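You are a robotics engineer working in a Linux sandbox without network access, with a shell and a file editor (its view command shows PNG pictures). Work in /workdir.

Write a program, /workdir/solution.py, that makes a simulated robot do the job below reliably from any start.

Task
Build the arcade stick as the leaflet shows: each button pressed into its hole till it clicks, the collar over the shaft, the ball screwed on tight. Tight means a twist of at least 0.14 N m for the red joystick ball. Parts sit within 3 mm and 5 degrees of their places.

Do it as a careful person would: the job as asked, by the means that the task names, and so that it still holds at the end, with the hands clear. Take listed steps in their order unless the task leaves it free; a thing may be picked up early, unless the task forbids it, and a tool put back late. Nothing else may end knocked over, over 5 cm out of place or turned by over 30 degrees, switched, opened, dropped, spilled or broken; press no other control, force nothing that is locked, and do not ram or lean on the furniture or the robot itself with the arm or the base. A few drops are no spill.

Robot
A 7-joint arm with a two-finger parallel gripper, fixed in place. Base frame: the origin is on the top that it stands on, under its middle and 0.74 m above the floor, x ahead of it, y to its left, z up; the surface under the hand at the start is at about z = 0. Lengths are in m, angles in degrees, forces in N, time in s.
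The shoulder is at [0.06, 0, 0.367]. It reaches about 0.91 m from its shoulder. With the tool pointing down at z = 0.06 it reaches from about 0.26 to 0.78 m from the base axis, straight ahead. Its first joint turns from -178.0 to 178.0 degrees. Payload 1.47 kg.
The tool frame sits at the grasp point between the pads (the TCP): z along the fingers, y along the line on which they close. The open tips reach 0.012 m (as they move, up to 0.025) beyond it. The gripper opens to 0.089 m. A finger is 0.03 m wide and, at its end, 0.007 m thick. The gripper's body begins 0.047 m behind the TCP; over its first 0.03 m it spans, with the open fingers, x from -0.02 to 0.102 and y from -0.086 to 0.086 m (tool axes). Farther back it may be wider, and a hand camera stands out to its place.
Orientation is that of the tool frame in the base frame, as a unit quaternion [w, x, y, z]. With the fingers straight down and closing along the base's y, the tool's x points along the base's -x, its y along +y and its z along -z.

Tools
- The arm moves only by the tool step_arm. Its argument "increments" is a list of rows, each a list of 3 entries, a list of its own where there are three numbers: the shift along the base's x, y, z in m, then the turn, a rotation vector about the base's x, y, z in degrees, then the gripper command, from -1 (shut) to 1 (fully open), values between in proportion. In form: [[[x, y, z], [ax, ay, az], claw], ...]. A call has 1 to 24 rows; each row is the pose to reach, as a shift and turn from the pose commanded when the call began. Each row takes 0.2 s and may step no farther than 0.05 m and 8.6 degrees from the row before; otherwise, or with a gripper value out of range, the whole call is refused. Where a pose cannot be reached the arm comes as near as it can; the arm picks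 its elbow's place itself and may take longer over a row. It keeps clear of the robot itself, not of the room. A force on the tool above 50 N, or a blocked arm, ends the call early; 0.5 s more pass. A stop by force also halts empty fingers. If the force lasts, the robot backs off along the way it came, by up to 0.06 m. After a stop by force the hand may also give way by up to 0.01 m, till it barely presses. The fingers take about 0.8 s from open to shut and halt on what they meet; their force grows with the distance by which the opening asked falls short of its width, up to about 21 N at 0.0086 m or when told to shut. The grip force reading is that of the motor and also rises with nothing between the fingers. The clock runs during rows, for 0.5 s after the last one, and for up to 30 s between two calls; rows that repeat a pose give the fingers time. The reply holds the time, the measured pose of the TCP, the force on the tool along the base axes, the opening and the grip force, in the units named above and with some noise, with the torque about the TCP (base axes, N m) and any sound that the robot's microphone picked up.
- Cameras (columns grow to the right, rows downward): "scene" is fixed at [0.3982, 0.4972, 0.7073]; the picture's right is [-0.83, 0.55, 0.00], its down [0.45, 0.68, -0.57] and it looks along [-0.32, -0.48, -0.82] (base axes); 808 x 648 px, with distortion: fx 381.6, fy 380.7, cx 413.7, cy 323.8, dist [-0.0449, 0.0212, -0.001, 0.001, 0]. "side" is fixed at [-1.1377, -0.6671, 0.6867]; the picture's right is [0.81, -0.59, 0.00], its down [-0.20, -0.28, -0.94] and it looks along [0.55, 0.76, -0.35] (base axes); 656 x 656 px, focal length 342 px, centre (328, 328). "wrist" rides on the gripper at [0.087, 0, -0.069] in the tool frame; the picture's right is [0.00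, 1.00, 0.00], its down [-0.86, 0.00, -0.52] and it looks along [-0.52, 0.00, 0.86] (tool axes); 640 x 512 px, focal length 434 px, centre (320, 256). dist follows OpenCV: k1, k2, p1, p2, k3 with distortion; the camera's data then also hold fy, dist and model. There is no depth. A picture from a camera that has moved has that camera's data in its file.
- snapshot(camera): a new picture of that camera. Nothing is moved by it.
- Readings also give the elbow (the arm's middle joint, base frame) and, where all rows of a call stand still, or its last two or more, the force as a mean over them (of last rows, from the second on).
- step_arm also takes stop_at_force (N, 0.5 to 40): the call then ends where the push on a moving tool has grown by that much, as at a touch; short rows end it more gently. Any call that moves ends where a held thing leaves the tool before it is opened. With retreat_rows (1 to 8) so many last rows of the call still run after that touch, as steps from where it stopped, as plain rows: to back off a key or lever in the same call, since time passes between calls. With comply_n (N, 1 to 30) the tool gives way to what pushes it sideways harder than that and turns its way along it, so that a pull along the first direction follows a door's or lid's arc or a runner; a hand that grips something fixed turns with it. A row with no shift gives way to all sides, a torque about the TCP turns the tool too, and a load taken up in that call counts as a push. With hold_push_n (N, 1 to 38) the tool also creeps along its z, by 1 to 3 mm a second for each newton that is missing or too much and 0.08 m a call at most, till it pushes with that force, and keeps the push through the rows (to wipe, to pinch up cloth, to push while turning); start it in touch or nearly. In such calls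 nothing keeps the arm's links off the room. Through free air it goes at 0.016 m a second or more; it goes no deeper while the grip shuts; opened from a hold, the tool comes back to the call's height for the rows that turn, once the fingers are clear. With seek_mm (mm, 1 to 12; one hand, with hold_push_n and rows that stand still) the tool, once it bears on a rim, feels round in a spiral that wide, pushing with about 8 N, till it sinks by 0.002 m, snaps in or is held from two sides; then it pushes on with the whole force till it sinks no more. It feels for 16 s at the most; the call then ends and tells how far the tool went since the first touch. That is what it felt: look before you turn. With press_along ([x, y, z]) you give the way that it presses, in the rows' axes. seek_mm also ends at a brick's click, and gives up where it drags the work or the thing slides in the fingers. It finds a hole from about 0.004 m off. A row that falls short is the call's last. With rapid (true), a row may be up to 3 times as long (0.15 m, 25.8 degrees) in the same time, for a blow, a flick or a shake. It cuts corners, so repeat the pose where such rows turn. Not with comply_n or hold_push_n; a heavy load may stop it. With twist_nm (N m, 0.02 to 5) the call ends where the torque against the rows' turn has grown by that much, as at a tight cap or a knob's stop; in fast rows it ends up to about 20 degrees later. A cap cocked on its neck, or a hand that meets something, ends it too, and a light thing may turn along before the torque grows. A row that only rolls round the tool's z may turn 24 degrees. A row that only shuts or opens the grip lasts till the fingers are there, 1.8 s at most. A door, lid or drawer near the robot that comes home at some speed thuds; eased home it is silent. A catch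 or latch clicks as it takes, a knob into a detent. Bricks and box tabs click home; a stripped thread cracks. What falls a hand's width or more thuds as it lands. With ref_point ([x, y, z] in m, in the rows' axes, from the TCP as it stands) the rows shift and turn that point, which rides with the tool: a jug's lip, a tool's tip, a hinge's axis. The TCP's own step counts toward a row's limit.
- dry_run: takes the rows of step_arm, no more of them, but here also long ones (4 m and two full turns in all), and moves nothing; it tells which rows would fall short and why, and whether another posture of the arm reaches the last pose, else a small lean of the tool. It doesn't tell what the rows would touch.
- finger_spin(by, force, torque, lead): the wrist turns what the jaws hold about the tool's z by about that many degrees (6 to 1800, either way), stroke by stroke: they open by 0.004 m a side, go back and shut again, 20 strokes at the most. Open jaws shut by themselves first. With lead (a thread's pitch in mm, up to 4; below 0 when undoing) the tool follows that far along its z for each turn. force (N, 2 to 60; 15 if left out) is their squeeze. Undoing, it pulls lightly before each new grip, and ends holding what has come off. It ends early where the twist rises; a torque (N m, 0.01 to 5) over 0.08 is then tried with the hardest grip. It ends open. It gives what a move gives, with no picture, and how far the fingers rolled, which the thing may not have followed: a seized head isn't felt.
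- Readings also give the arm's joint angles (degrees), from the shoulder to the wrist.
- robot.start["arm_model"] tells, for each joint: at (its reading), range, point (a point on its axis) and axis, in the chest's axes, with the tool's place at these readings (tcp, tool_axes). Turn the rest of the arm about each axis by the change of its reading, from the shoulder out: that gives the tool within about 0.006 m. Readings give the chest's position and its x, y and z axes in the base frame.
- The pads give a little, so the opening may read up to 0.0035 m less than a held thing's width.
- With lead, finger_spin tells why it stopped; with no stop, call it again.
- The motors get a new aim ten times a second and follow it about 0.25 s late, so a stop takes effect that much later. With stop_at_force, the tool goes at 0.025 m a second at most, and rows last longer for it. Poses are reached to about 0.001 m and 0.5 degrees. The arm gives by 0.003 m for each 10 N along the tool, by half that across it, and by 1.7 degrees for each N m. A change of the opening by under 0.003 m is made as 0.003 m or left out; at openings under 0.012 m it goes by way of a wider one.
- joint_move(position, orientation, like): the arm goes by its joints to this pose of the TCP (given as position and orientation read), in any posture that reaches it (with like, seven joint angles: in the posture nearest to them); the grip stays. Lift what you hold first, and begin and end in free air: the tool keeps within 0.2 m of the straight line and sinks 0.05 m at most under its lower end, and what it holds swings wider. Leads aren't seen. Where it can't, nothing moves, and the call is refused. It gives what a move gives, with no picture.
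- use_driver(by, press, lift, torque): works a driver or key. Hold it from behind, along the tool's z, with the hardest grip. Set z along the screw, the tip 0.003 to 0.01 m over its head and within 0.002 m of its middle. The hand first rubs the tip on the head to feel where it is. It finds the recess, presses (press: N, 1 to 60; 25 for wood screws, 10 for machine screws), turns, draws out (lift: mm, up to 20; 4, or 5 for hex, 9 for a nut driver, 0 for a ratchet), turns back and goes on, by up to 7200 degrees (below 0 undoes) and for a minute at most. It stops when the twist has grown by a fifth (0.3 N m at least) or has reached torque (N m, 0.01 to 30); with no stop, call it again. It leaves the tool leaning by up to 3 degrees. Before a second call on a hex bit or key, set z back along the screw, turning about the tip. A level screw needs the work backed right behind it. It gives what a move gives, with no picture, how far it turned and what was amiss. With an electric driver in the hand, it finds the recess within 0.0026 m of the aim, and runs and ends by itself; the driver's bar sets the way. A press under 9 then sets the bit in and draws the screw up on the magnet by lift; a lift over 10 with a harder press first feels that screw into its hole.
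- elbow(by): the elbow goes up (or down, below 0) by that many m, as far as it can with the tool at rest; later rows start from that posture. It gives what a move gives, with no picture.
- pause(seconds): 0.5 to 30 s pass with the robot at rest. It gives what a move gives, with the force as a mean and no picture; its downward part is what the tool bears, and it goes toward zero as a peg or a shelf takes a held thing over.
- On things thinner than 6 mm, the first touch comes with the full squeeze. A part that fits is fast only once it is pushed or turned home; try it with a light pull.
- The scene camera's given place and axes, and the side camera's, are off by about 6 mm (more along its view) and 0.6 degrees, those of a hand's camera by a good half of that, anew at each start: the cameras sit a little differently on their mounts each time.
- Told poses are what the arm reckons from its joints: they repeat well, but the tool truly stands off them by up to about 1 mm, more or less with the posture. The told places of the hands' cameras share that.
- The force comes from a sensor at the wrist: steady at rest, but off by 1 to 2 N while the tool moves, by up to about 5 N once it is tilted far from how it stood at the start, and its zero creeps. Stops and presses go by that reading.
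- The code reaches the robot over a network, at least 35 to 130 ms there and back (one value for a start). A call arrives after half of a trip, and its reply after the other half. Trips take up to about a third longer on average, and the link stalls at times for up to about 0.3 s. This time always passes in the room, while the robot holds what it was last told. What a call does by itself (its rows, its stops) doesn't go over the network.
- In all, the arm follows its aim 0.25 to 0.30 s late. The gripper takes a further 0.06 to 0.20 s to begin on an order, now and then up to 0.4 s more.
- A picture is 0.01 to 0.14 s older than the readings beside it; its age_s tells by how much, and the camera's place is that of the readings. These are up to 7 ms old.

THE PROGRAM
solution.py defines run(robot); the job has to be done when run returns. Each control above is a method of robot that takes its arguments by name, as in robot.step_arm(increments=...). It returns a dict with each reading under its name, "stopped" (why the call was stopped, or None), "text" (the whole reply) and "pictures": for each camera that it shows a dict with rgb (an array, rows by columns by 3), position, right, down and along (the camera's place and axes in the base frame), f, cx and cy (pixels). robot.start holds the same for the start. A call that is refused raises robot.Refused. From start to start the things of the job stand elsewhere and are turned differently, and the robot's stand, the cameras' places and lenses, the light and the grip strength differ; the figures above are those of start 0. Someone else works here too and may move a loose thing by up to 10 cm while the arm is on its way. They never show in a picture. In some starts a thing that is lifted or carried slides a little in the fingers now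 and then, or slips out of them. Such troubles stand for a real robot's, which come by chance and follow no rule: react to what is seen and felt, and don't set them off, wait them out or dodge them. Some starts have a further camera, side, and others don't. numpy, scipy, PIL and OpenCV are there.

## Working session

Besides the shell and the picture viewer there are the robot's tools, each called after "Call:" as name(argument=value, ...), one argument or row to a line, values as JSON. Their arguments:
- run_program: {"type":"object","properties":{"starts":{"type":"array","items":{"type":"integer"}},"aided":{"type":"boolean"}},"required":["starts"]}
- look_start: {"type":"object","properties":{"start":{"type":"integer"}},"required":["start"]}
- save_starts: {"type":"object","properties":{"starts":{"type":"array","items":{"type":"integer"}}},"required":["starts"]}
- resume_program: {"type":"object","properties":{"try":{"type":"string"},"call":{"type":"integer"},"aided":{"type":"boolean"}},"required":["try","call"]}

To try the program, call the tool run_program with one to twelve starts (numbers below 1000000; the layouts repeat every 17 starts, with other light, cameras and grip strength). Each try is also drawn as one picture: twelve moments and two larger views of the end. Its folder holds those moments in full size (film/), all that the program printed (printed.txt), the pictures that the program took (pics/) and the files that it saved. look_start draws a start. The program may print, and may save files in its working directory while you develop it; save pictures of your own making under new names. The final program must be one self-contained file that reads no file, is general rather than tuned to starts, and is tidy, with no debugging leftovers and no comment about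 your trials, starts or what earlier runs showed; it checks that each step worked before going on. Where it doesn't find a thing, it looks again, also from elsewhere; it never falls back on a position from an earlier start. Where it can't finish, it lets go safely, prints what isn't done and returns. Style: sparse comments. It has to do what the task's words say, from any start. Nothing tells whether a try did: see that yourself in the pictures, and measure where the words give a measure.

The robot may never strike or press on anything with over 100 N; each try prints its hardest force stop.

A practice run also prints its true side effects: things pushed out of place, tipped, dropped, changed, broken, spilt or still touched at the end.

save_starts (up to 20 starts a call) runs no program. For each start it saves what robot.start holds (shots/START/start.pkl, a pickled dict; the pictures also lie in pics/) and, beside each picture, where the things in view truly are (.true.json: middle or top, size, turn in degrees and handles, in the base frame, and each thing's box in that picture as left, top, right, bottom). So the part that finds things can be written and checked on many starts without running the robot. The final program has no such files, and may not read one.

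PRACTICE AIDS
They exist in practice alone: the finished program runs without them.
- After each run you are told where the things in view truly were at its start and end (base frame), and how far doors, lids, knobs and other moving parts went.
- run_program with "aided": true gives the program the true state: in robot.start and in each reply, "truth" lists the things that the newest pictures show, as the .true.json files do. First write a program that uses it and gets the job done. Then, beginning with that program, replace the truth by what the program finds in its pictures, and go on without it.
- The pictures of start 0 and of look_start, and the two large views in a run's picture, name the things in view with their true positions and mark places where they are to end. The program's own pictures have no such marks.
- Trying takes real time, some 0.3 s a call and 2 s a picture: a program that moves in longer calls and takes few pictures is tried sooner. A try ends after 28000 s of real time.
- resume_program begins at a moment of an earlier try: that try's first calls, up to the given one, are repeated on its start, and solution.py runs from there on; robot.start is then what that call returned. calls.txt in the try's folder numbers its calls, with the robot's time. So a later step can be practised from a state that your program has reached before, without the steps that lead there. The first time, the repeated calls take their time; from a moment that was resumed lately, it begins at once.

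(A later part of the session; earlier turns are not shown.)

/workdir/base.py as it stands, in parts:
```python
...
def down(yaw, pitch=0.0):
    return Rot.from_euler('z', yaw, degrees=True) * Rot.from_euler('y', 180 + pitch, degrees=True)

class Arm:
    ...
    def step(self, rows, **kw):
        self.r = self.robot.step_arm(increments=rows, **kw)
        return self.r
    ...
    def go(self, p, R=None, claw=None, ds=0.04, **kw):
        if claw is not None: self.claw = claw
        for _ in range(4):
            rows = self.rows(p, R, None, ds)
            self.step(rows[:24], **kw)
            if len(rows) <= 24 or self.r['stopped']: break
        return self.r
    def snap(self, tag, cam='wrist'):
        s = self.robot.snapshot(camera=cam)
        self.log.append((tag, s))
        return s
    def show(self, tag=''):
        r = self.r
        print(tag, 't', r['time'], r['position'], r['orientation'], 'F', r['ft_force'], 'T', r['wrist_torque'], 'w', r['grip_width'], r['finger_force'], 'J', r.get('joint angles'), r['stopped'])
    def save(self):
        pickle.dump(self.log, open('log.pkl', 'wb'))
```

```bash
cd /workdir; cat > mont.py <<'EOF'
import sys, cv2, numpy as np, glob, os
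def mont(files, out, cols=3, scale=1.0):
    ims=[]
    for f in files:
        im=cv2.imread(f)
        im=cv2.resize(im,(int(640*scale),int(512*scale)),interpolation=cv2.INTER_AREA)
        cv2.putText(im,os.path.basename(f)[:3],(5,20),0,0.6,(0,255,255),2); ims.append(im)
    while len(ims)%cols: ims.append(ims[0]*0)
    cv2.imwrite(out,np.vstack([np.hstack(ims[i:i+cols]) for i in range(0,len(ims),cols)]),[cv2.IMWRITE_JPEG_QUALITY,92])
if __name__=='__main__':
    d=sys.argv[1]; ids=sys.argv[2].split(',')
    cols=int(sys.argv[3]) if len(sys.argv)>3 else 3
    sc=float(sys.argv[4]) if len(sys.argv)>4 else 1.0
    mont([glob.glob(f'{d}/pics/{int(i):03d}_*.png')[-1] for i in ids],'v/m.jpg',cols,sc)
EOF
python3 mont.py runs/003_start9 2,4,6,8,14,39; cp v/m.jpg v/m1.jpg; python3 mont.py runs/003_start9 23,25,27,29,33,36
```

```text
(no output)
```

View /workdir/v/m1.jpg

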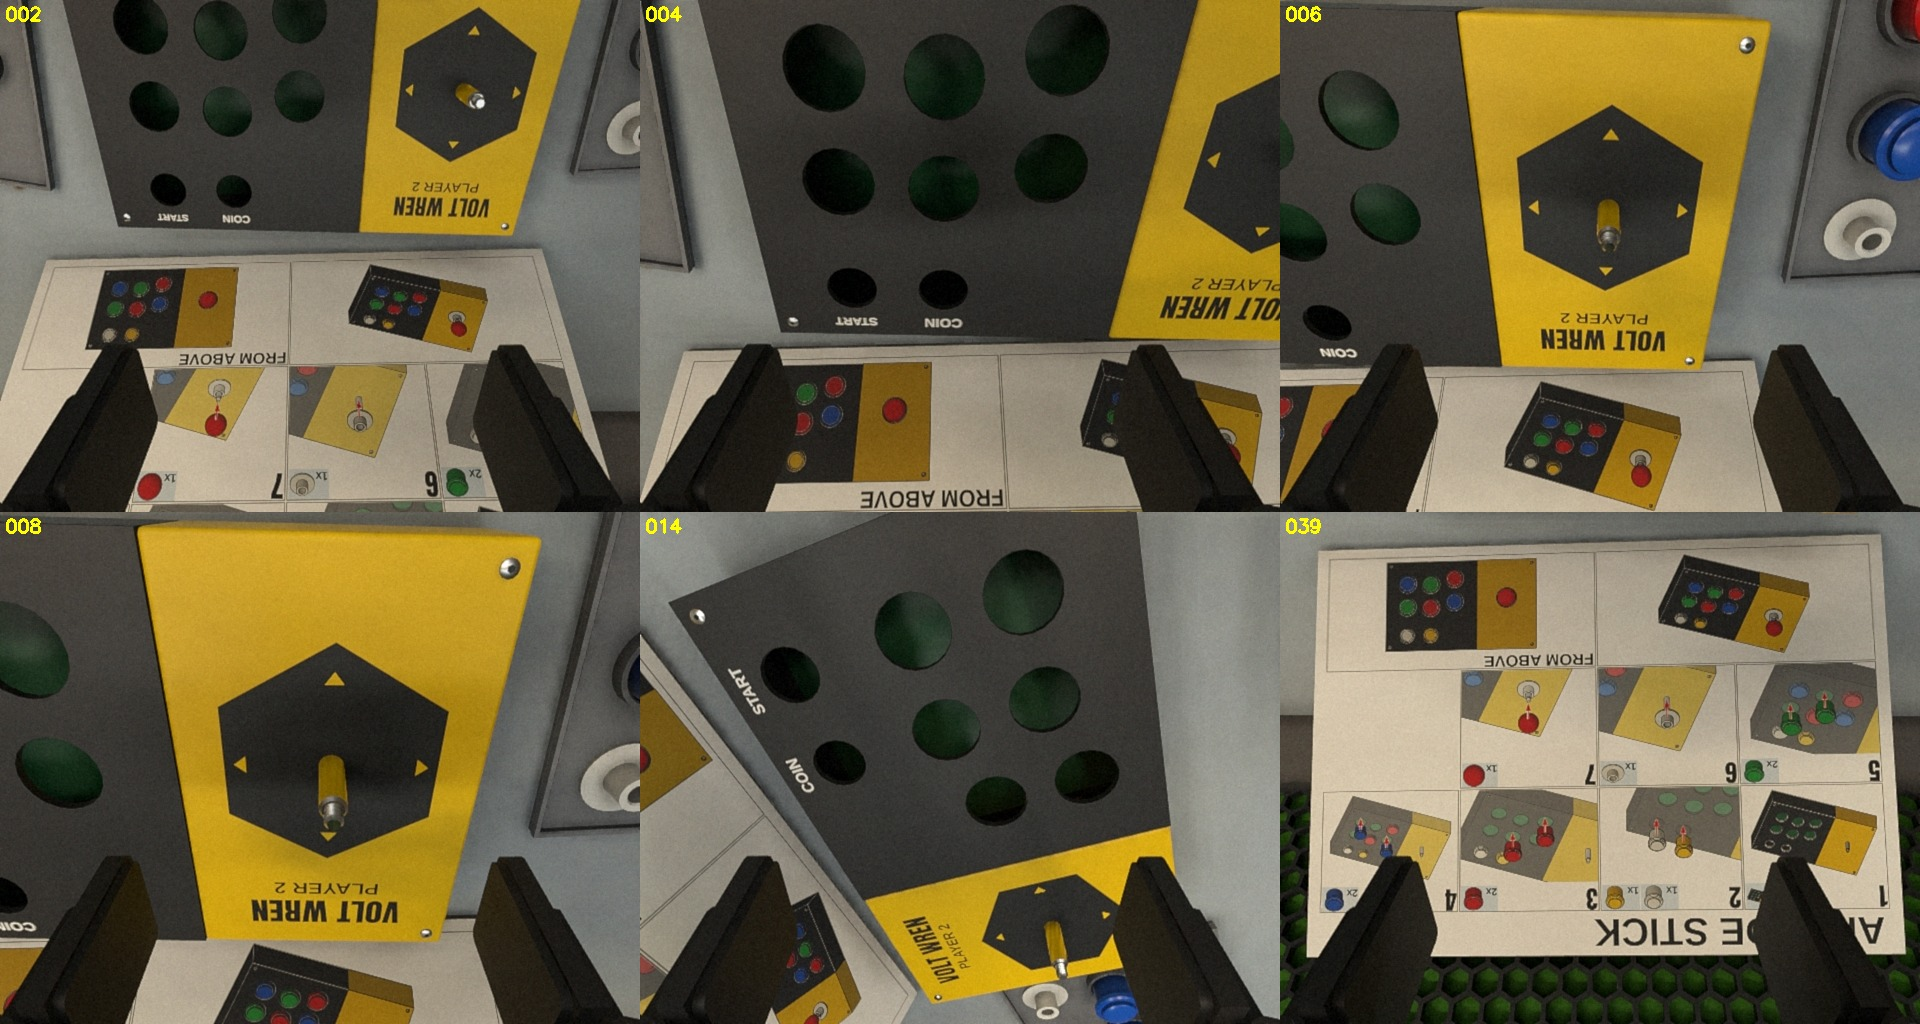

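View /workdir/v/m.jpg

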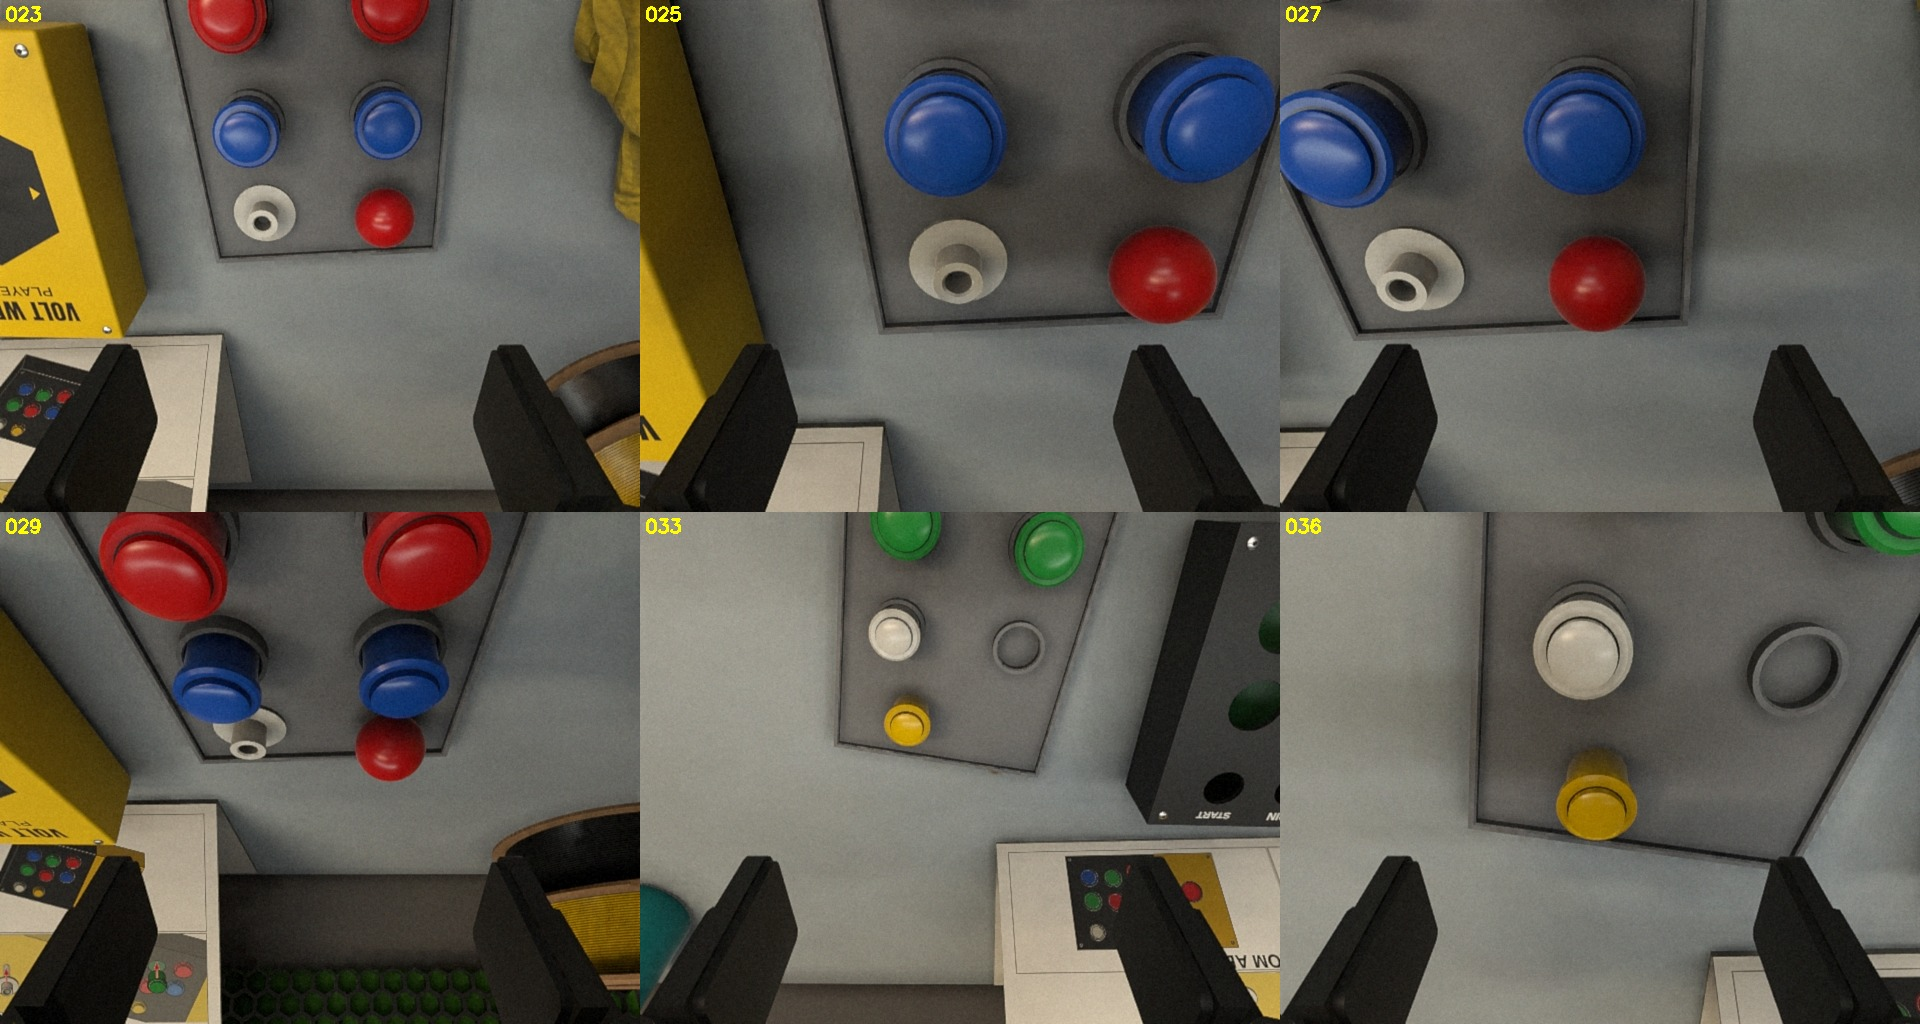

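```bash
cd /workdir; cat > geo.py <<'EOF'
import pickle, numpy as np, cv2
from scipy.spatial.transform import Rotation as Rot
def proj(pic, P):
    d=np.asarray(P,float)-pic['position']
    z=d@pic['along']
    return np.stack([pic['cx']+pic['f']*(d@pic['right'])/z, pic['cy']+pic['f']*(d@pic['down'])/z],-1)
def rect(pic,c,yaw,z,hw=0.16,hh=0.10,res=0.0004):
    u,v=np.meshgrid(np.arange(-hw,hw,res),np.arange(hh,-hh,-res))
    a=np.radians(yaw)
    P=np.stack([c[0]+u*np.cos(a)-v*np.sin(a),c[1]+u*np.sin(a)+v*np.cos(a),u*0+z],-1)
    m=proj(pic,P).astype(np.float32)
    return cv2.remap(pic['rgb'][:,:,::-1].copy(),m[...,0],m[...,1],cv2.INTER_LINEAR)
EOF
python3 -c "
from geo import *
L=pickle.load(open('runs/003_start9/log.pkl','rb'))
pics=[s['pictures']['wrist'] for t,s in L]
ims=[rect(pics[i],(0.356,0.23),-91,0.046) for i in (0,1,2,4)]
cv2.imwrite('v/m.jpg',np.vstack([np.hstack(ims[:2]),np.hstack(ims[2:])]))
"
```

```text
(no output)
```

View /workdir/v/m.jpg

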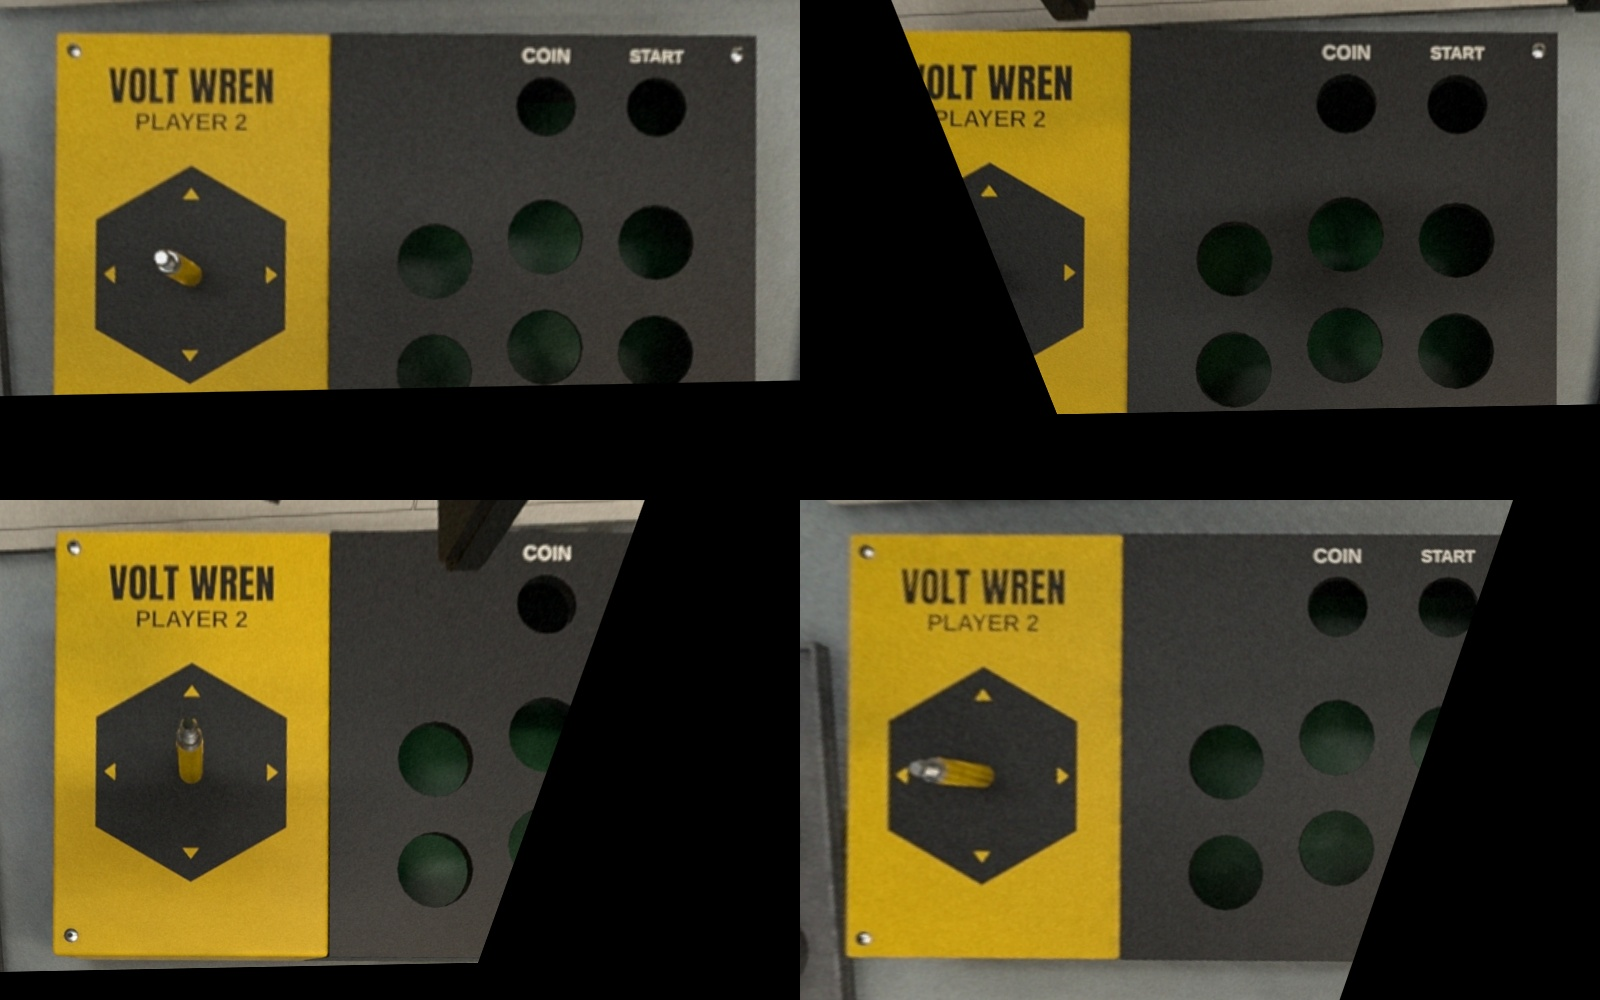

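```bash
cd /workdir; cat >> geo.py <<'EOF'
def ray(pic,uv):
    uv=np.asarray(uv,float).reshape(-1,1,2)
    K=np.array([[pic['f'],0,pic['cx']],[0,pic.get('fy',pic['f']),pic['cy']],[0,0,1]])
    n=cv2.undistortPoints(uv,K,np.asarray(pic.get('dist',np.zeros(5)),float)).reshape(-1,2)
    return n[:,:1]*pic['right']+n[:,1:]*pic['down']+pic['along']
def hit(pic,uv,z):
    d=ray(pic,uv); return pic['position']+d*((z-pic['position'][2])/d[:,2])[:,None]
EOF
python3 -c "
from geo import *
d=pickle.load(open('shots/9/start.pkl','rb'))
print(hit(d['pictures']['scene'],[(557,376),(641,279),(768,479),(659,325),(745,445)],0.1))
d=pickle.load(open('shots/0/start.pkl','rb'))
print(hit(d['pictures']['scene'],[(449,352),(552,291),(461,200),(420,266)],0.1))
"
cat base.py > solution.py; cat >> solution.py <<'EOF'

def run(robot):
    a = Arm(robot)
    a.go([0.33, -0.03, 0.25], down(0)); a.show()
    a.go([0.33, -0.03, 0.25], down(90)); a.show()
    a.go([0.33, -0.03, 0.25], down(180)); a.show()
    a.go([0.30, -0.0, 0.15], down(180)); a.show(); a.snap('c')
    for yaw in (180, 150, 120, 90):
      for z in (0.05, 0.07, 0.12):
        for x in (0.26, 0.24, 0.22, 0.21, 0.2, 0.19):
            rows = a.rows([x, 0, z], down(yaw))
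            r = robot.dry_run(increments=[rows[-1]])
            print(yaw, z, x, r['text'])
    a.save()
EOF
```

```text
[[ 0.13843903  0.22744816  0.1       ]
 [ 0.13250182 -0.14192519  0.1       ]
 [-0.13606039  0.19815433  0.1       ]
 [ 0.05732813 -0.01339825  0.1       ]
 [-0.10637104  0.16258586  0.1       ]]
[[ 0.14298484  0.23155246  0.1       ]
 [-0.12376394  0.23207895  0.1       ]
 [-0.15052782 -0.11119588  0.1       ]
 [ 0.06509405  0.02143011  0.1       ]]
```

Call:
run_program(
  starts=[2],
)

```text
start 2: the program ran to its end; ended at 17 s after 77 calls; force stops 0; side effects: none; picture: runs/004_start2/film.png
truly, at the start (base frame, m): arcade stick case middle [0.265, 0.003, 0.041], turned -103.0 degrees; white dust collar middle [0.374, 0.252, 0.013], turned -91.0 degrees; red joystick ball middle [0.375, 0.324, 0.022], turned -91.0 degrees; large red snap-in button middle [0.265, 0.326, 0.02], turned -91.0 degrees; large blue snap-in button middle [0.319, 0.253, 0.02], turned -91.0 degrees; large green snap-in button middle [0.265, -0.209, 0.02], turned -90.0 degrees; large red snap-in button middle [0.264, 0.254, 0.02], turned -91.0 degrees; large blue snap-in button middle [0.32, 0.325, 0.02], turned -91.0 degrees; large green snap-in button middle [0.265, -0.281, 0.02], turned -90.0 degrees; small yellow snap-in button middle [0.372, -0.275, 0.02], turned 2.0 degrees; small white snap-in button middle [0.32, -0.281, 0.02], turned -90.0 degrees; arcade stick leaflet middle [0.543, -0.022, 0.133], turned -87.0 degrees; button tray middle [0.32, -0.245, 0.006], turned -90.0 degrees
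truly, at the end (base frame, m): arcade stick case middle [0.265, 0.003, 0.041], turned -103.0 degrees; white dust collar middle [0.374, 0.252, 0.013], turned -91.0 degrees; red joystick ball middle [0.375, 0.324, 0.022], turned -91.0 degrees; large red snap-in button middle [0.265, 0.326, 0.02], turned -91.0 degrees; large blue snap-in button middle [0.319, 0.253, 0.02], turned -91.0 degrees; large green snap-in button middle [0.265, -0.209, 0.02], turned -90.0 degrees; large red snap-in button middle [0.264, 0.254, 0.02], turned -91.0 degrees; large blue snap-in button middle [0.32, 0.325, 0.02], turned -91.0 degrees; large green snap-in button middle [0.265, -0.281, 0.02], turned -90.0 degrees; small yellow snap-in button middle [0.372, -0.275, 0.02], turned 2.0 degrees; small white snap-in button middle [0.32, -0.281, 0.02], turned -90.0 degrees; arcade stick leaflet middle [0.543, -0.022, 0.133], turned -87.0 degrees; button tray middle [0.32, -0.245, 0.006], turned -90.0 degrees; stick parts tray middle [0.319, 0.289, 0.007], turned -91.0 degrees
h the tool turned by [-21.0, 21.0, 0.0] degrees about the base axes)
90 0.05 0.19 would fall short: row 1 (row 1: the arm would meet the robot's body; short by 0.098 m and 59.0 degrees; no clear posture reaches the last pose from here)
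90 0.07 0.26 every row is in reach
90 0.07 0.24 would fall short: row 1 (row 1: the arm would meet the robot's body; short by 0.036 m and 32.0 degrees; another posture of the arm reaches the last pose)
90 0.07 0.22 would fall short: row 1 (row 1: the arm would meet the robot's body; short by 0.062 m and 49.0 degrees; no clear posture reaches the last pose from here; it does with the tool turned by [-11.0, 11.0, 0.0] degrees about the base axes)
90 0.07 0.21 would fall short: row 1 (row 1: the arm would meet the robot's body; short by 0.072 m and 54.0 degrees; no clear posture reaches the last pose from here; it does with the tool turned by [0.0, 15.0, 0.0] degrees about the base axes)
90 0.07 0.2 would fall short: row 1 (row 1: the arm would meet the robot's body; short by 0.081 m and 57.0 degrees; no clear posture reaches the last pose from here; it does with the tool turned by [-21.0, 21.0, 0.0] degrees about the base axes)
90 0.07 0.19 would fall short: row 1 (row 1: the arm would meet the robot's body; short by 0.09 m and 59.0 degrees; no clear posture reaches the last pose from here)
90 0.12 0.26 would fall short: row 1 (row 1: the arm would meet the robot's body; short by 0.004 m and 6.0 degrees; another posture of the arm reaches the last pose)
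90 0.12 0.24 would fall short: row 1 (row 1: the arm would meet the robot's body; short by 0.026 m and 36.0 degrees; another posture of the arm reaches the last pose)
90 0.12 0.22 would fall short: row 1 (row 1: the arm would meet the robot's body; short by 0.045 m and 48.0 degrees; another posture of the arm reaches the last pose)
90 0.12 0.21 would fall short: row 1 (row 1: the arm would meet the robot's body; short by 0.054 m and 52.0 degrees; no clear posture reaches the last pose from here; it does with the tool turned by [-11.0, 11.0, 0.0] degrees about the base axes)
90 0.12 0.2 would fall short: row 1 (row 1: the arm would meet the robot's body; short by 0.066 m and 57.0 degrees; no clear posture reaches the last pose from here; it does with the tool turned by [0.0, 30.0, 0.0] degrees about the base axes)
90 0.12 0.19 would fall short: row 1 (row 1: the arm would meet the robot's body; short by 0.075 m and 59.0 degrees; no clear posture reaches the last pose from here)
```

```bash
cd /workdir; sed -e 's/would fall short: row 1 (row 1://; s/(1 is at the shoulder)//; s/of the arm reaches the last pose//; s/reaches the last pose from here//; s/degrees about the base axes//' runs/004_start2/printed.txt | head -60
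```

```text
 t 1.5 [0.3296, -0.0303, 0.2496] [0.002, -0.001, 1.0, 0.0] F [-0.3, 0.1, -0.2] T [0.0, -0.03, 0.0] w 0.0888 0.1 J [104.6, 74.0, -120.1, 156.3, 56.6, 86.6, 124.9] None
 t 4.5 [0.3298, -0.0302, 0.25] [-0.003, -0.706, 0.708, -0.001] F [-0.1, 0.3, 0.3] T [-0.04, -0.02, 0.0] w 0.0888 0.1 J [112.3, 63.1, -123.5, 157.3, 49.5, 76.7, 41.9] None
 t 7.5 [0.3304, -0.03, 0.2502] [0.001, 1.0, 0.002, 0.0] F [-0.1, 0.3, 0.2] T [-0.05, -0.02, -0.01] w 0.0888 0.1 J [112.0, 63.1, -123.5, 157.1, 49.7, 76.9, -48.6] None
 t 8.8 [0.2997, 0.0002, 0.1499] [-0.002, 1.0, -0.001, -0.003] F [-0.6, -0.5, 0.6] T [0.05, -0.07, 0.0] w 0.0888 0.1 J [120.2, 61.0, -104.4, 168.3, 69.8, 64.8, -47.2] None
180 0.05 0.26 every row is in reach
180 0.05 0.24 every row is in reach
180 0.05 0.22  the arm would meet the robot's body; short by 0.075 m and 0.0 degrees; another posture )
180 0.05 0.21  the arm would meet the robot's body; short by 0.088 m and 0.0 degrees; another posture )
180 0.05 0.2  the arm would meet the robot's body; short by 0.104 m and 0.0 degrees; another posture )
180 0.05 0.19  the arm would meet the robot's body; short by 0.099 m and 0.0 degrees; no clear posture ; it does with the tool turned by [-11.0, 11.0, 0.0] )
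180 0.07 0.26 every row is in reach
180 0.07 0.24  the arm would meet the robot's body; short by 0.044 m and 0.0 degrees; another posture )
180 0.07 0.22  the arm would meet the robot's body; short by 0.066 m and 0.0 degrees; another posture )
180 0.07 0.21  the arm would meet the robot's body; short by 0.078 m and 0.0 degrees; another posture )
180 0.07 0.2  the arm would meet the robot's body; short by 0.085 m and 0.0 degrees; another posture )
180 0.07 0.19  the arm would meet the robot's body; short by 0.09 m and 0.0 degrees; no clear posture ; it does with the tool turned by [-11.0, 11.0, 0.0] )
180 0.12 0.26  the arm would meet the robot's body; short by 0.011 m and 0.0 degrees; another posture )
180 0.12 0.24  the arm would meet the robot's body; short by 0.032 m and 0.0 degrees; another posture )
180 0.12 0.22  the arm would meet the robot's body; short by 0.051 m and 0.0 degrees; another posture )
180 0.12 0.21  the arm would meet the robot's body; short by 0.059 m and 0.0 degrees; another posture )
180 0.12 0.2  the arm would meet the robot's body; short by 0.069 m and 0.0 degrees; another posture )
180 0.12 0.19  the arm would meet the robot's body; short by 0.075 m and 0.0 degrees; another posture )
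150 0.05 0.26 every row is in reach
150 0.05 0.24 every row is in reach
150 0.05 0.22  the arm would meet the robot's body; short by 0.075 m and 17.0 degrees; another posture )
150 0.05 0.21  the arm would meet the robot's body; short by 0.088 m and 20.0 degrees; another posture )
150 0.05 0.2  the arm would meet the robot's body; short by 0.101 m and 22.0 degrees; another posture )
150 0.05 0.19  the arm would meet the robot's body; short by 0.099 m and 20.0 degrees; no clear posture ; it does with the tool turned by [-13.0, 8.0, 0.0] )
150 0.07 0.26 every row is in reach
150 0.07 0.24  the arm would meet the robot's body; short by 0.044 m and 13.0 degrees; another posture )
150 0.07 0.22  the arm would meet the robot's body; short by 0.073 m and 19.0 degrees; another posture )
150 0.07 0.21  the arm would meet the robot's body; short by 0.079 m and 20.0 degrees; another posture )
150 0.07 0.2  the arm would meet the robot's body; short by 0.085 m and 20.0 degrees; another posture )
150 0.07 0.19  the arm would meet the robot's body; short by 0.09 m and 20.0 degrees; no clear posture ; it does with the tool turned by [-4.0, 14.0, 0.0] )
150 0.12 0.26  the arm would meet the robot's body; short by 0.013 m and 7.0 degrees; another posture )
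150 0.12 0.24  the arm would meet the robot's body; short by 0.034 m and 14.0 degrees; another posture )
150 0.12 0.22  the arm would meet the robot's body; short by 0.052 m and 18.0 degrees; another posture )
150 0.12 0.21  the arm would meet the robot's body; short by 0.059 m and 19.0 degrees; another posture )
150 0.12 0.2  the arm would meet the robot's body; short by 0.07 m and 20.0 degrees; another posture )
150 0.12 0.19  the arm would meet the robot's body; short by 0.076 m and 20.0 degrees; another posture )
120 0.05 0.26 every row is in reach
120 0.05 0.24 every row is in reach
120 0.05 0.22  the arm would meet the robot's body; short by 0.075 m and 35.0 degrees; another posture )
120 0.05 0.21  the arm would meet the robot's body; short by 0.087 m and 39.0 degrees; another posture )
120 0.05 0.2  the arm would meet the robot's body; short by 0.097 m and 41.0 degrees; no clear posture ; it does with the tool turned by [-7.0, 13.0, 0.0] )
120 0.05 0.19  the arm would meet the robot's body; short by 0.106 m and 43.0 degrees; no clear posture ; it does with the tool turned by [-15.0, 26.0, 0.0] )
120 0.07 0.26 every row is in reach
120 0.07 0.24  the arm would meet the robot's body; short by 0.042 m and 25.0 degrees; another posture )
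120 0.07 0.22  the arm would meet the robot's body; short by 0.068 m and 36.0 degrees; another posture )
120 0.07 0.21  the arm would meet the robot's body; short by 0.078 m and 39.0 degrees; no clear posture ; it does with the tool turned by [-7.0, 13.0, 0.0] )
120 0.07 0.2  the arm would meet the robot's body; short by 0.087 m and 41.0 degrees; no clear posture ; it does with the tool turned by [-7.0, 13.0, 0.0] )
120 0.07 0.19  the arm would meet the robot's body; short by 0.09 m and 40.0 degrees; no clear posture ; it does with the tool turned by [-15.0, 26.0, 0.0] )
120 0.12 0.26  the arm would meet the robot's body; short by 0.004 m and 5.0 degrees; another posture )
120 0.12 0.24  the arm would meet the robot's body; short by 0.025 m and 23.0 degrees; another posture )
120 0.12 0.22  the arm would meet the robot's body; short by 0.045 m and 32.0 degrees; another posture )
120 0.12 0.21  the arm would meet the robot's body; short by 0.059 m and 37.0 degrees; another posture )
120 0.12 0.2  the arm would meet the robot's body; short by 0.064 m and 37.0 degrees; another posture )
120 0.12 0.19  the arm would meet the robot's body; short by 0.076 m and 40.0 degrees; no clear posture )
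90 0.05 0.26 every row is in reach
90 0.05 0.24 every row is in reach
```

View /workdir/runs/004_start2/film.png

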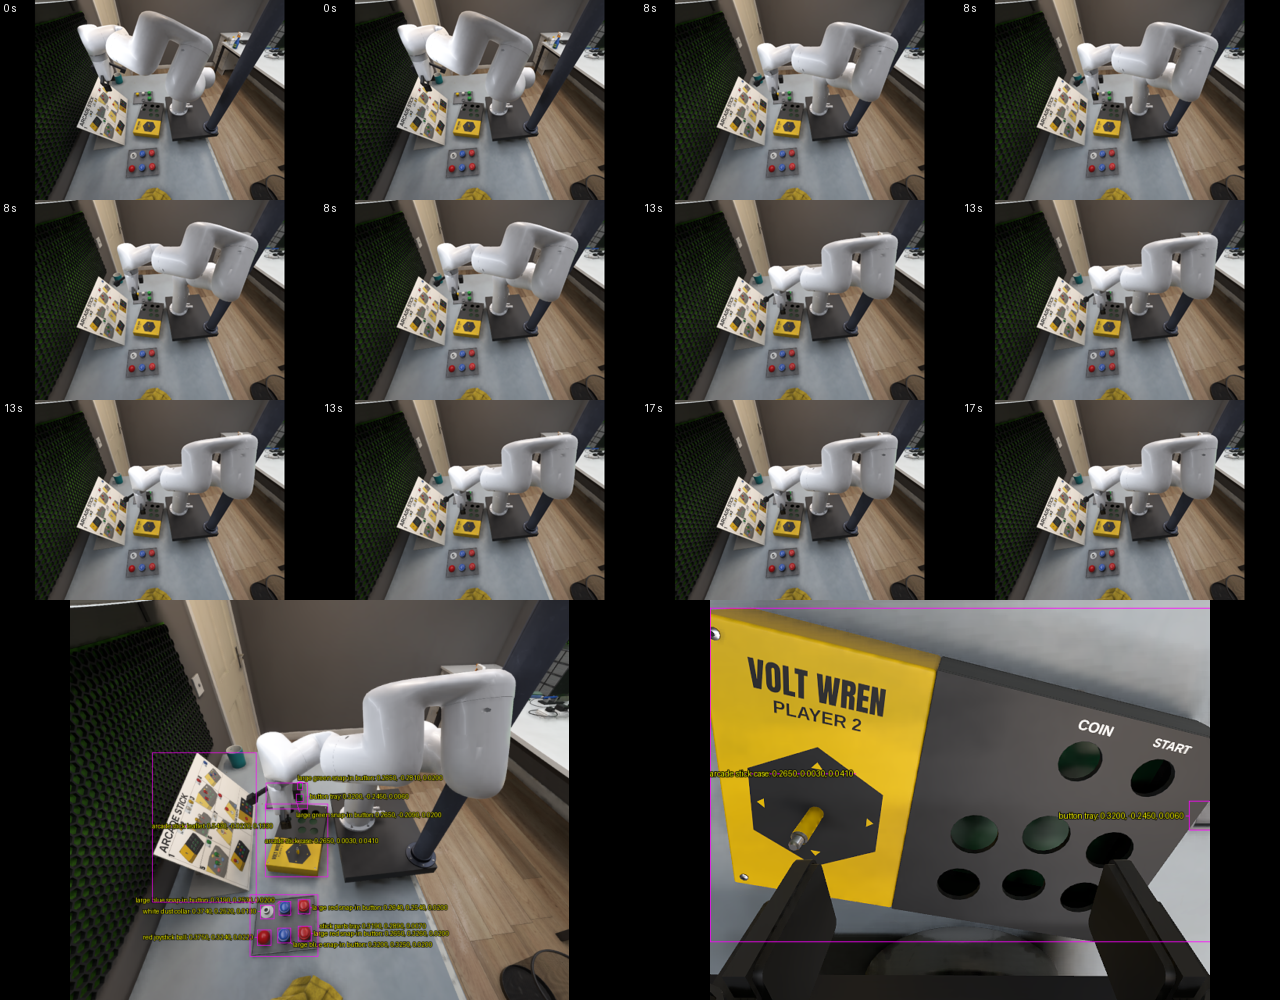

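```bash
cd /workdir; cat > kin.py <<'EOF'
import pickle, numpy as np
from scipy.spatial.transform import Rotation as Rot
def rodr(w,a):
    K=np.array([[0,-w[2],w[1]],[w[2],0,-w[0]],[-w[1],w[0],0]])
    return np.eye(3)+np.sin(a)*K+(1-np.cos(a))*K@K
class Kin:
    def __init__(s,start):
        m=start['arm_model']; c=np.array(start['chest position']); A=np.array(start['chest axes']).T
        s.q0=np.radians(m['at']); s.lim=np.radians(m['range'])
        s.pt=np.array(m['point'])@A.T+c; s.ax=np.array(m['axis'])@A.T; s.ax/=np.linalg.norm(s.ax,axis=1)[:,None]
        s.tcp=A@np.array(m['tcp'])+c; s.R0=Rot.from_matrix(A@np.array(m['tool_axes']).T).as_matrix()
    def fk(s,q):
        R=np.eye(3); t=np.zeros(3); P=[]; W=[]
        for i in range(7):
            P.append(R@s.pt[i]+t); W.append(R@s.ax[i])
            Ri=rodr(s.ax[i],q[i]-s.q0[i]); t=t+R@(s.pt[i]-Ri@s.pt[i]); R=R@Ri
        return R@s.tcp+t, R@s.R0, np.array(P), np.array(W)
    def ik(s,p,R,q,fix=None,it=100):
        q=np.array(q,float)
        for _ in range(it):
            x,Rm,P,W=s.fk(q)
            e=np.r_[p-x,0.3*Rot.from_matrix(R@Rm.T).as_rotvec()]
            if np.linalg.norm(e)<1e-5: break
            J=np.vstack([np.cross(W,x-P).T,0.3*W.T])
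            if fix is not None: J[:,fix]=0
            d=J.T@np.linalg.solve(J@J.T+1e-5*np.eye(6),e)
            q+=d*min(1,0.3/np.abs(d).max())
        return (q+np.pi)%(2*np.pi)-np.pi,np.linalg.norm(e)
def down(yaw,pitch=0): return (Rot.from_euler('z',yaw,degrees=True)*Rot.from_euler('y',180+pitch,degrees=True)).as_matrix()
if __name__=='__main__':
    np.set_printoptions(precision=3,suppress=True,linewidth=150)
    k=Kin(pickle.load(open('shots/0/start.pkl','rb')))
    x,R,P,W=k.fk(np.zeros(7)); print(x,R,P,W,sep='\n')
    for r in (0.15,0.2,0.25,0.3,0.4,0.5):
      for seed in ([0,0,0,140,0,40,0],[0,20,0,140,170,-20,170]):
        for j3 in (0,20,40,60):
            sd=np.radians(seed); sd[2]=np.radians(j3); sd[0]=-np.radians(j3)
            q,e=k.ik(np.array([0.06+r,0,0.075]),down(180),sd,fix=2)
            print(r,np.round(np.degrees(q)),round(e,4),k.fk(q)[2][3])
EOF
python3 kin.py
```

```text
[-0.041  0.     1.249]
[[-1. -0.  0.]
 [ 0. -1.  0.]
 [ 0.  0.  1.]]
[[ 0.06  -0.     0.367]
 [ 0.06  -0.     0.367]
 [ 0.06   0.     0.66 ]
 [ 0.112 -0.     0.66 ]
 [ 0.035  0.     1.003]
 [ 0.035  0.     1.003]
 [-0.041  0.     1.099]]
[[ 0.  0.  1.]
 [ 0.  1.  0.]
 [ 0.  0.  1.]
 [ 0.  1. -0.]
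 [ 0.  0.  1.]
 [ 0.  1. -0.]
 [ 0.  0.  1.]]
0.15 [   0.  -11.    0. -169.    0.   -0.   -0.] 0.0 [ 0.058 -0.     0.665]
0.15 [   9.   -5.   20. -175.   72.    2.  -42.] 0.0 [0.078 0.021 0.663]
0.15 [  -9.   -6.   40. -176.   77.    4.  -46.] 0.0 [0.076 0.032 0.662]
0.15 [ -27.   -7.   60. -177.   82.    7.  -50.] 0.0 [0.07  0.046 0.661]
0.15 [  -0.    9.    0.  162. -180.   -9.  180.] 0.0 [ 0.157 -0.     0.648]
0.15 [ -11.    9.   20.  163.  160.   -9. -152.] 0.0 [ 0.155 -0.     0.649]
0.15 [ -23.    9.   40.  166.  142.   -9. -126.] 0.0 [ 0.15  -0.002  0.651]
0.15 [ -38.    9.   60.  170.  126.   -9. -104.] 0.0 [ 0.143 -0.008  0.653]
0.2 [  -0.   -3.    0. -179.   -0.    2.    0.] 0.0 [ 0.098 -0.     0.662]
0.2 [ -11.   -2.   20. -179.   25.    2.  -16.] 0.0 [0.099 0.011 0.662]
0.2 [-27.  -2.  40. 180.  35.   2. -22.] 0.0 [0.101 0.017 0.661]
0.2 [-45.  -2.  60. 179.  43.   3. -27.] 0.0 [0.102 0.023 0.661]
0.2 [  -0.   14.    0.  153. -180.  -13.  180.] 0.0 [ 0.183 -0.     0.638]
0.2 [ -13.   14.   20.  154.  158.  -13. -152.] 0.0 [ 0.182 -0.009  0.638]
0.2 [ -27.   15.   40.  157.  138.  -15. -126.] 0.0 [ 0.179 -0.022  0.639]
0.2 [ -43.   19.   60.  162.  117.  -18. -103.] 0.0 [ 0.178 -0.049  0.636]
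0.25 [ -0.   3.   0. 172.  -0.   5.   0.] 0.0 [ 0.128 -0.     0.657]
0.25 [-24.   4.  20. 172. -14.   5.   9.] 0.0 [ 0.128 -0.011  0.656]
0.25 [-50.   5.  40. 171. -32.   6.  22.] 0.0 [ 0.129 -0.03   0.655]
0.25 [-76.  12.  60. 167. -59.  12.  41.] 0.0 [ 0.125 -0.074  0.648]
0.25 [  -0.   20.    0.  143. -180.  -18.  180.] 0.0 [ 0.208 -0.     0.625]
0.25 [ -14.   20.   20.  144.  158.  -18. -154.] 0.0 [ 0.208 -0.018  0.625]
0.25 [ -29.   22.   40.  147.  136.  -21. -129.] 0.0 [ 0.207 -0.042  0.622]
0.25 [ -46.   30.   60.  151.  115.  -28. -107.] 0.0 [ 0.209 -0.089  0.608]
0.3 [  0.   9.   0. 163.  -0.   9.   0.] 0.0 [ 0.156 -0.     0.649]
0.3 [-25.  10.  20. 162. -20.  10.  15.] 0.0 [ 0.156 -0.025  0.648]
0.3 [-50.  13.  40. 160. -42.  13.  30.] 0.0 [ 0.154 -0.06   0.643]
0.3 [-74.  24.  60. 157. -64.  23.  46.] 0.0 [ 0.143 -0.125  0.624]
0.3 [  -0.   26.    0.  132. -180.  -22.  180.] 0.0 [ 0.233 -0.     0.609]
0.3 [ -14.   26.   20.  133.  158.  -23. -155.] 0.0 [ 0.233 -0.026  0.608]
0.3 [ -29.   30.   40.  136.  136.  -27. -132.] 0.0 [ 0.233 -0.059  0.602]
0.3 [ -46.   40.   60.  140.  114.  -37. -112.] 0.0 [ 0.236 -0.118  0.576]
0.4 [  0.  20.   0. 143.  -0.  17.   0.] 0.0 [ 0.208 -0.     0.625]
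0.4 [-23.  21.  20. 142. -22.  19.  16.] 0.0 [ 0.207 -0.044  0.622]
0.4 [-46.  27.  40. 140. -44.  25.  32.] 0.0 [ 0.202 -0.099  0.609]
0.4 [-66.  42.  60. 137. -66.  39.  46.] 0.0 [ 0.188 -0.18   0.566]
0.4 [   0.   38.    0.  108. -180.  -33.  180.] 0.0 [ 0.282 -0.     0.565]
0.4 [ -14.   40.   20.  109.  158.  -35. -159.] 0.0 [ 0.282 -0.036  0.562]
0.4 [ -28.   44.   40.  112.  136.  -40. -140.] 0.0 [ 0.282 -0.079  0.548]
0.4 [ -42.   56.   60.  116.  114.  -52. -124.] 0.0 [ 0.283 -0.138  0.508]
0.5 [  0.  31.   0. 121.  -0.  28.   0.] 0.0 [ 0.257 -0.     0.59 ]
0.5 [-21.  34.  20. 120. -22.  30.  16.] 0.0 [ 0.256 -0.055  0.584]
0.5 [-40.  41.  40. 118. -44.  37.  30.] 0.0 [ 0.251 -0.118  0.562]
0.5 [-56.  56.  60. 116. -66.  52.  42.] 0.0 [ 0.24  -0.19   0.508]
0.5 [   0.   55.    0.   77. -180.  -48.  180.] 0.0 [ 0.329 -0.     0.493]
0.5 [ -11.   56.   20.   78.  158.  -50. -165.] 0.0 [ 0.329 -0.033  0.489]
0.5 [ -22.   61.   40.   80.  136.  -55. -150.] 0.0 [ 0.329 -0.07   0.474]
0.5 [ -31.   71.   60.   83.  115.  -65. -139.] 0.0 [ 0.327 -0.109  0.439]
```

```bash
cd /workdir; cat base.py > solution.py; cat >> solution.py <<'EOF'

def claw(w): return 2 * w / 0.089 - 1

def tr(r, name):
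    return [(t['centre'], t['tilt']) for t in r.get('truth', []) if name in t['name']]

def hold(a, n=3):
    a.step([[[0,0,0],[0,0,0],a.claw]] * n)

def goto(a, p, R=None, c=None):
    a.go(p, R, c); hold(a, 2); a.go(p, R); 

def run(robot):
    a = Arm(robot)
    b = np.array([0.377, -0.065, 0])
    a.go(b + [0, 0, 0.15], down(0), claw(0.05)); a.show('fast')
    for i in range(3):
        hold(a, 1); a.show('hold')
    s = a.snap('pre'); pic = s['pictures']['wrist']; print(a.R.inv().apply(pic['position'] - a.p), a.R.inv().apply(pic['along']))
    goto(a, b + [0, 0, 0.075], down(0)); a.show('above'); s = a.snap('above')
    pic = s['pictures']['wrist']; print(a.R.inv().apply(pic['position'] - a.p), a.R.inv().apply(pic['along']))
    a.go(b + [0, 0, 0.0485], down(0), stop_at_force=5); a.show('down'); a.snap('down')
    a.claw = -1; hold(a, 1); a.show('shut'); print(a.r['text']); a.snap('shut')
    a.go(b + [0, 0, 0.15], down(0)); a.show('lift'); s = a.snap('lift'); print(tr(s, 'yellow'))
    c = np.array([0.356, 0.23, 0]); Rc = Rot.from_euler('z', -91, degrees=True)
    h = c + Rc.apply([0.056, 0.057, 0])
    goto(a, h + [0, 0, 0.13], down(0)); a.show('over'); a.snap('over')
    goto(a, h + [0, 0, 0.095], down(0)); a.show('over'); s = a.snap('over'); print(tr(s, 'yellow'))
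    for z in np.arange(0.090, 0.0715, -0.002):
        a.go(h + [0, 0, z], down(0), stop_at_force=6); a.show('ins'); 
        if a.r['stopped']: print(a.r['text']); break
    s = a.snap('in'); print(tr(s, 'yellow'))
    a.claw = claw(0.04); hold(a, 1); a.show('open'); s = a.snap('open'); print(tr(s, 'yellow'))
    a.go(h + [0, 0, 0.11], down(0)); s = a.snap('up'); print(tr(s, 'yellow'))
    a.claw = -1; hold(a, 1); a.show('shut'); a.snap('closed')
    a.go(h + [0, 0, 0.07], down(0), stop_at_force=2); a.show('touch'); print(a.r['text'])
    for i in range(22):
        a.step([[[0,0,-0.001],[0,0,0],-1]]); a.show('push'); 
        t = [l for l in a.r['text'].split('\n') if 'sound' in l or 'click' in l]
        if t: print(t, a.r.keys())
        if abs(a.r['ft_force'][2]) > 38: break
    a.go(h + [0, 0, 0.11], down(0), 1); s = a.snap('up'); print(tr(s, 'yellow'))
    a.save()
EOF
```

```text
(no output)
```

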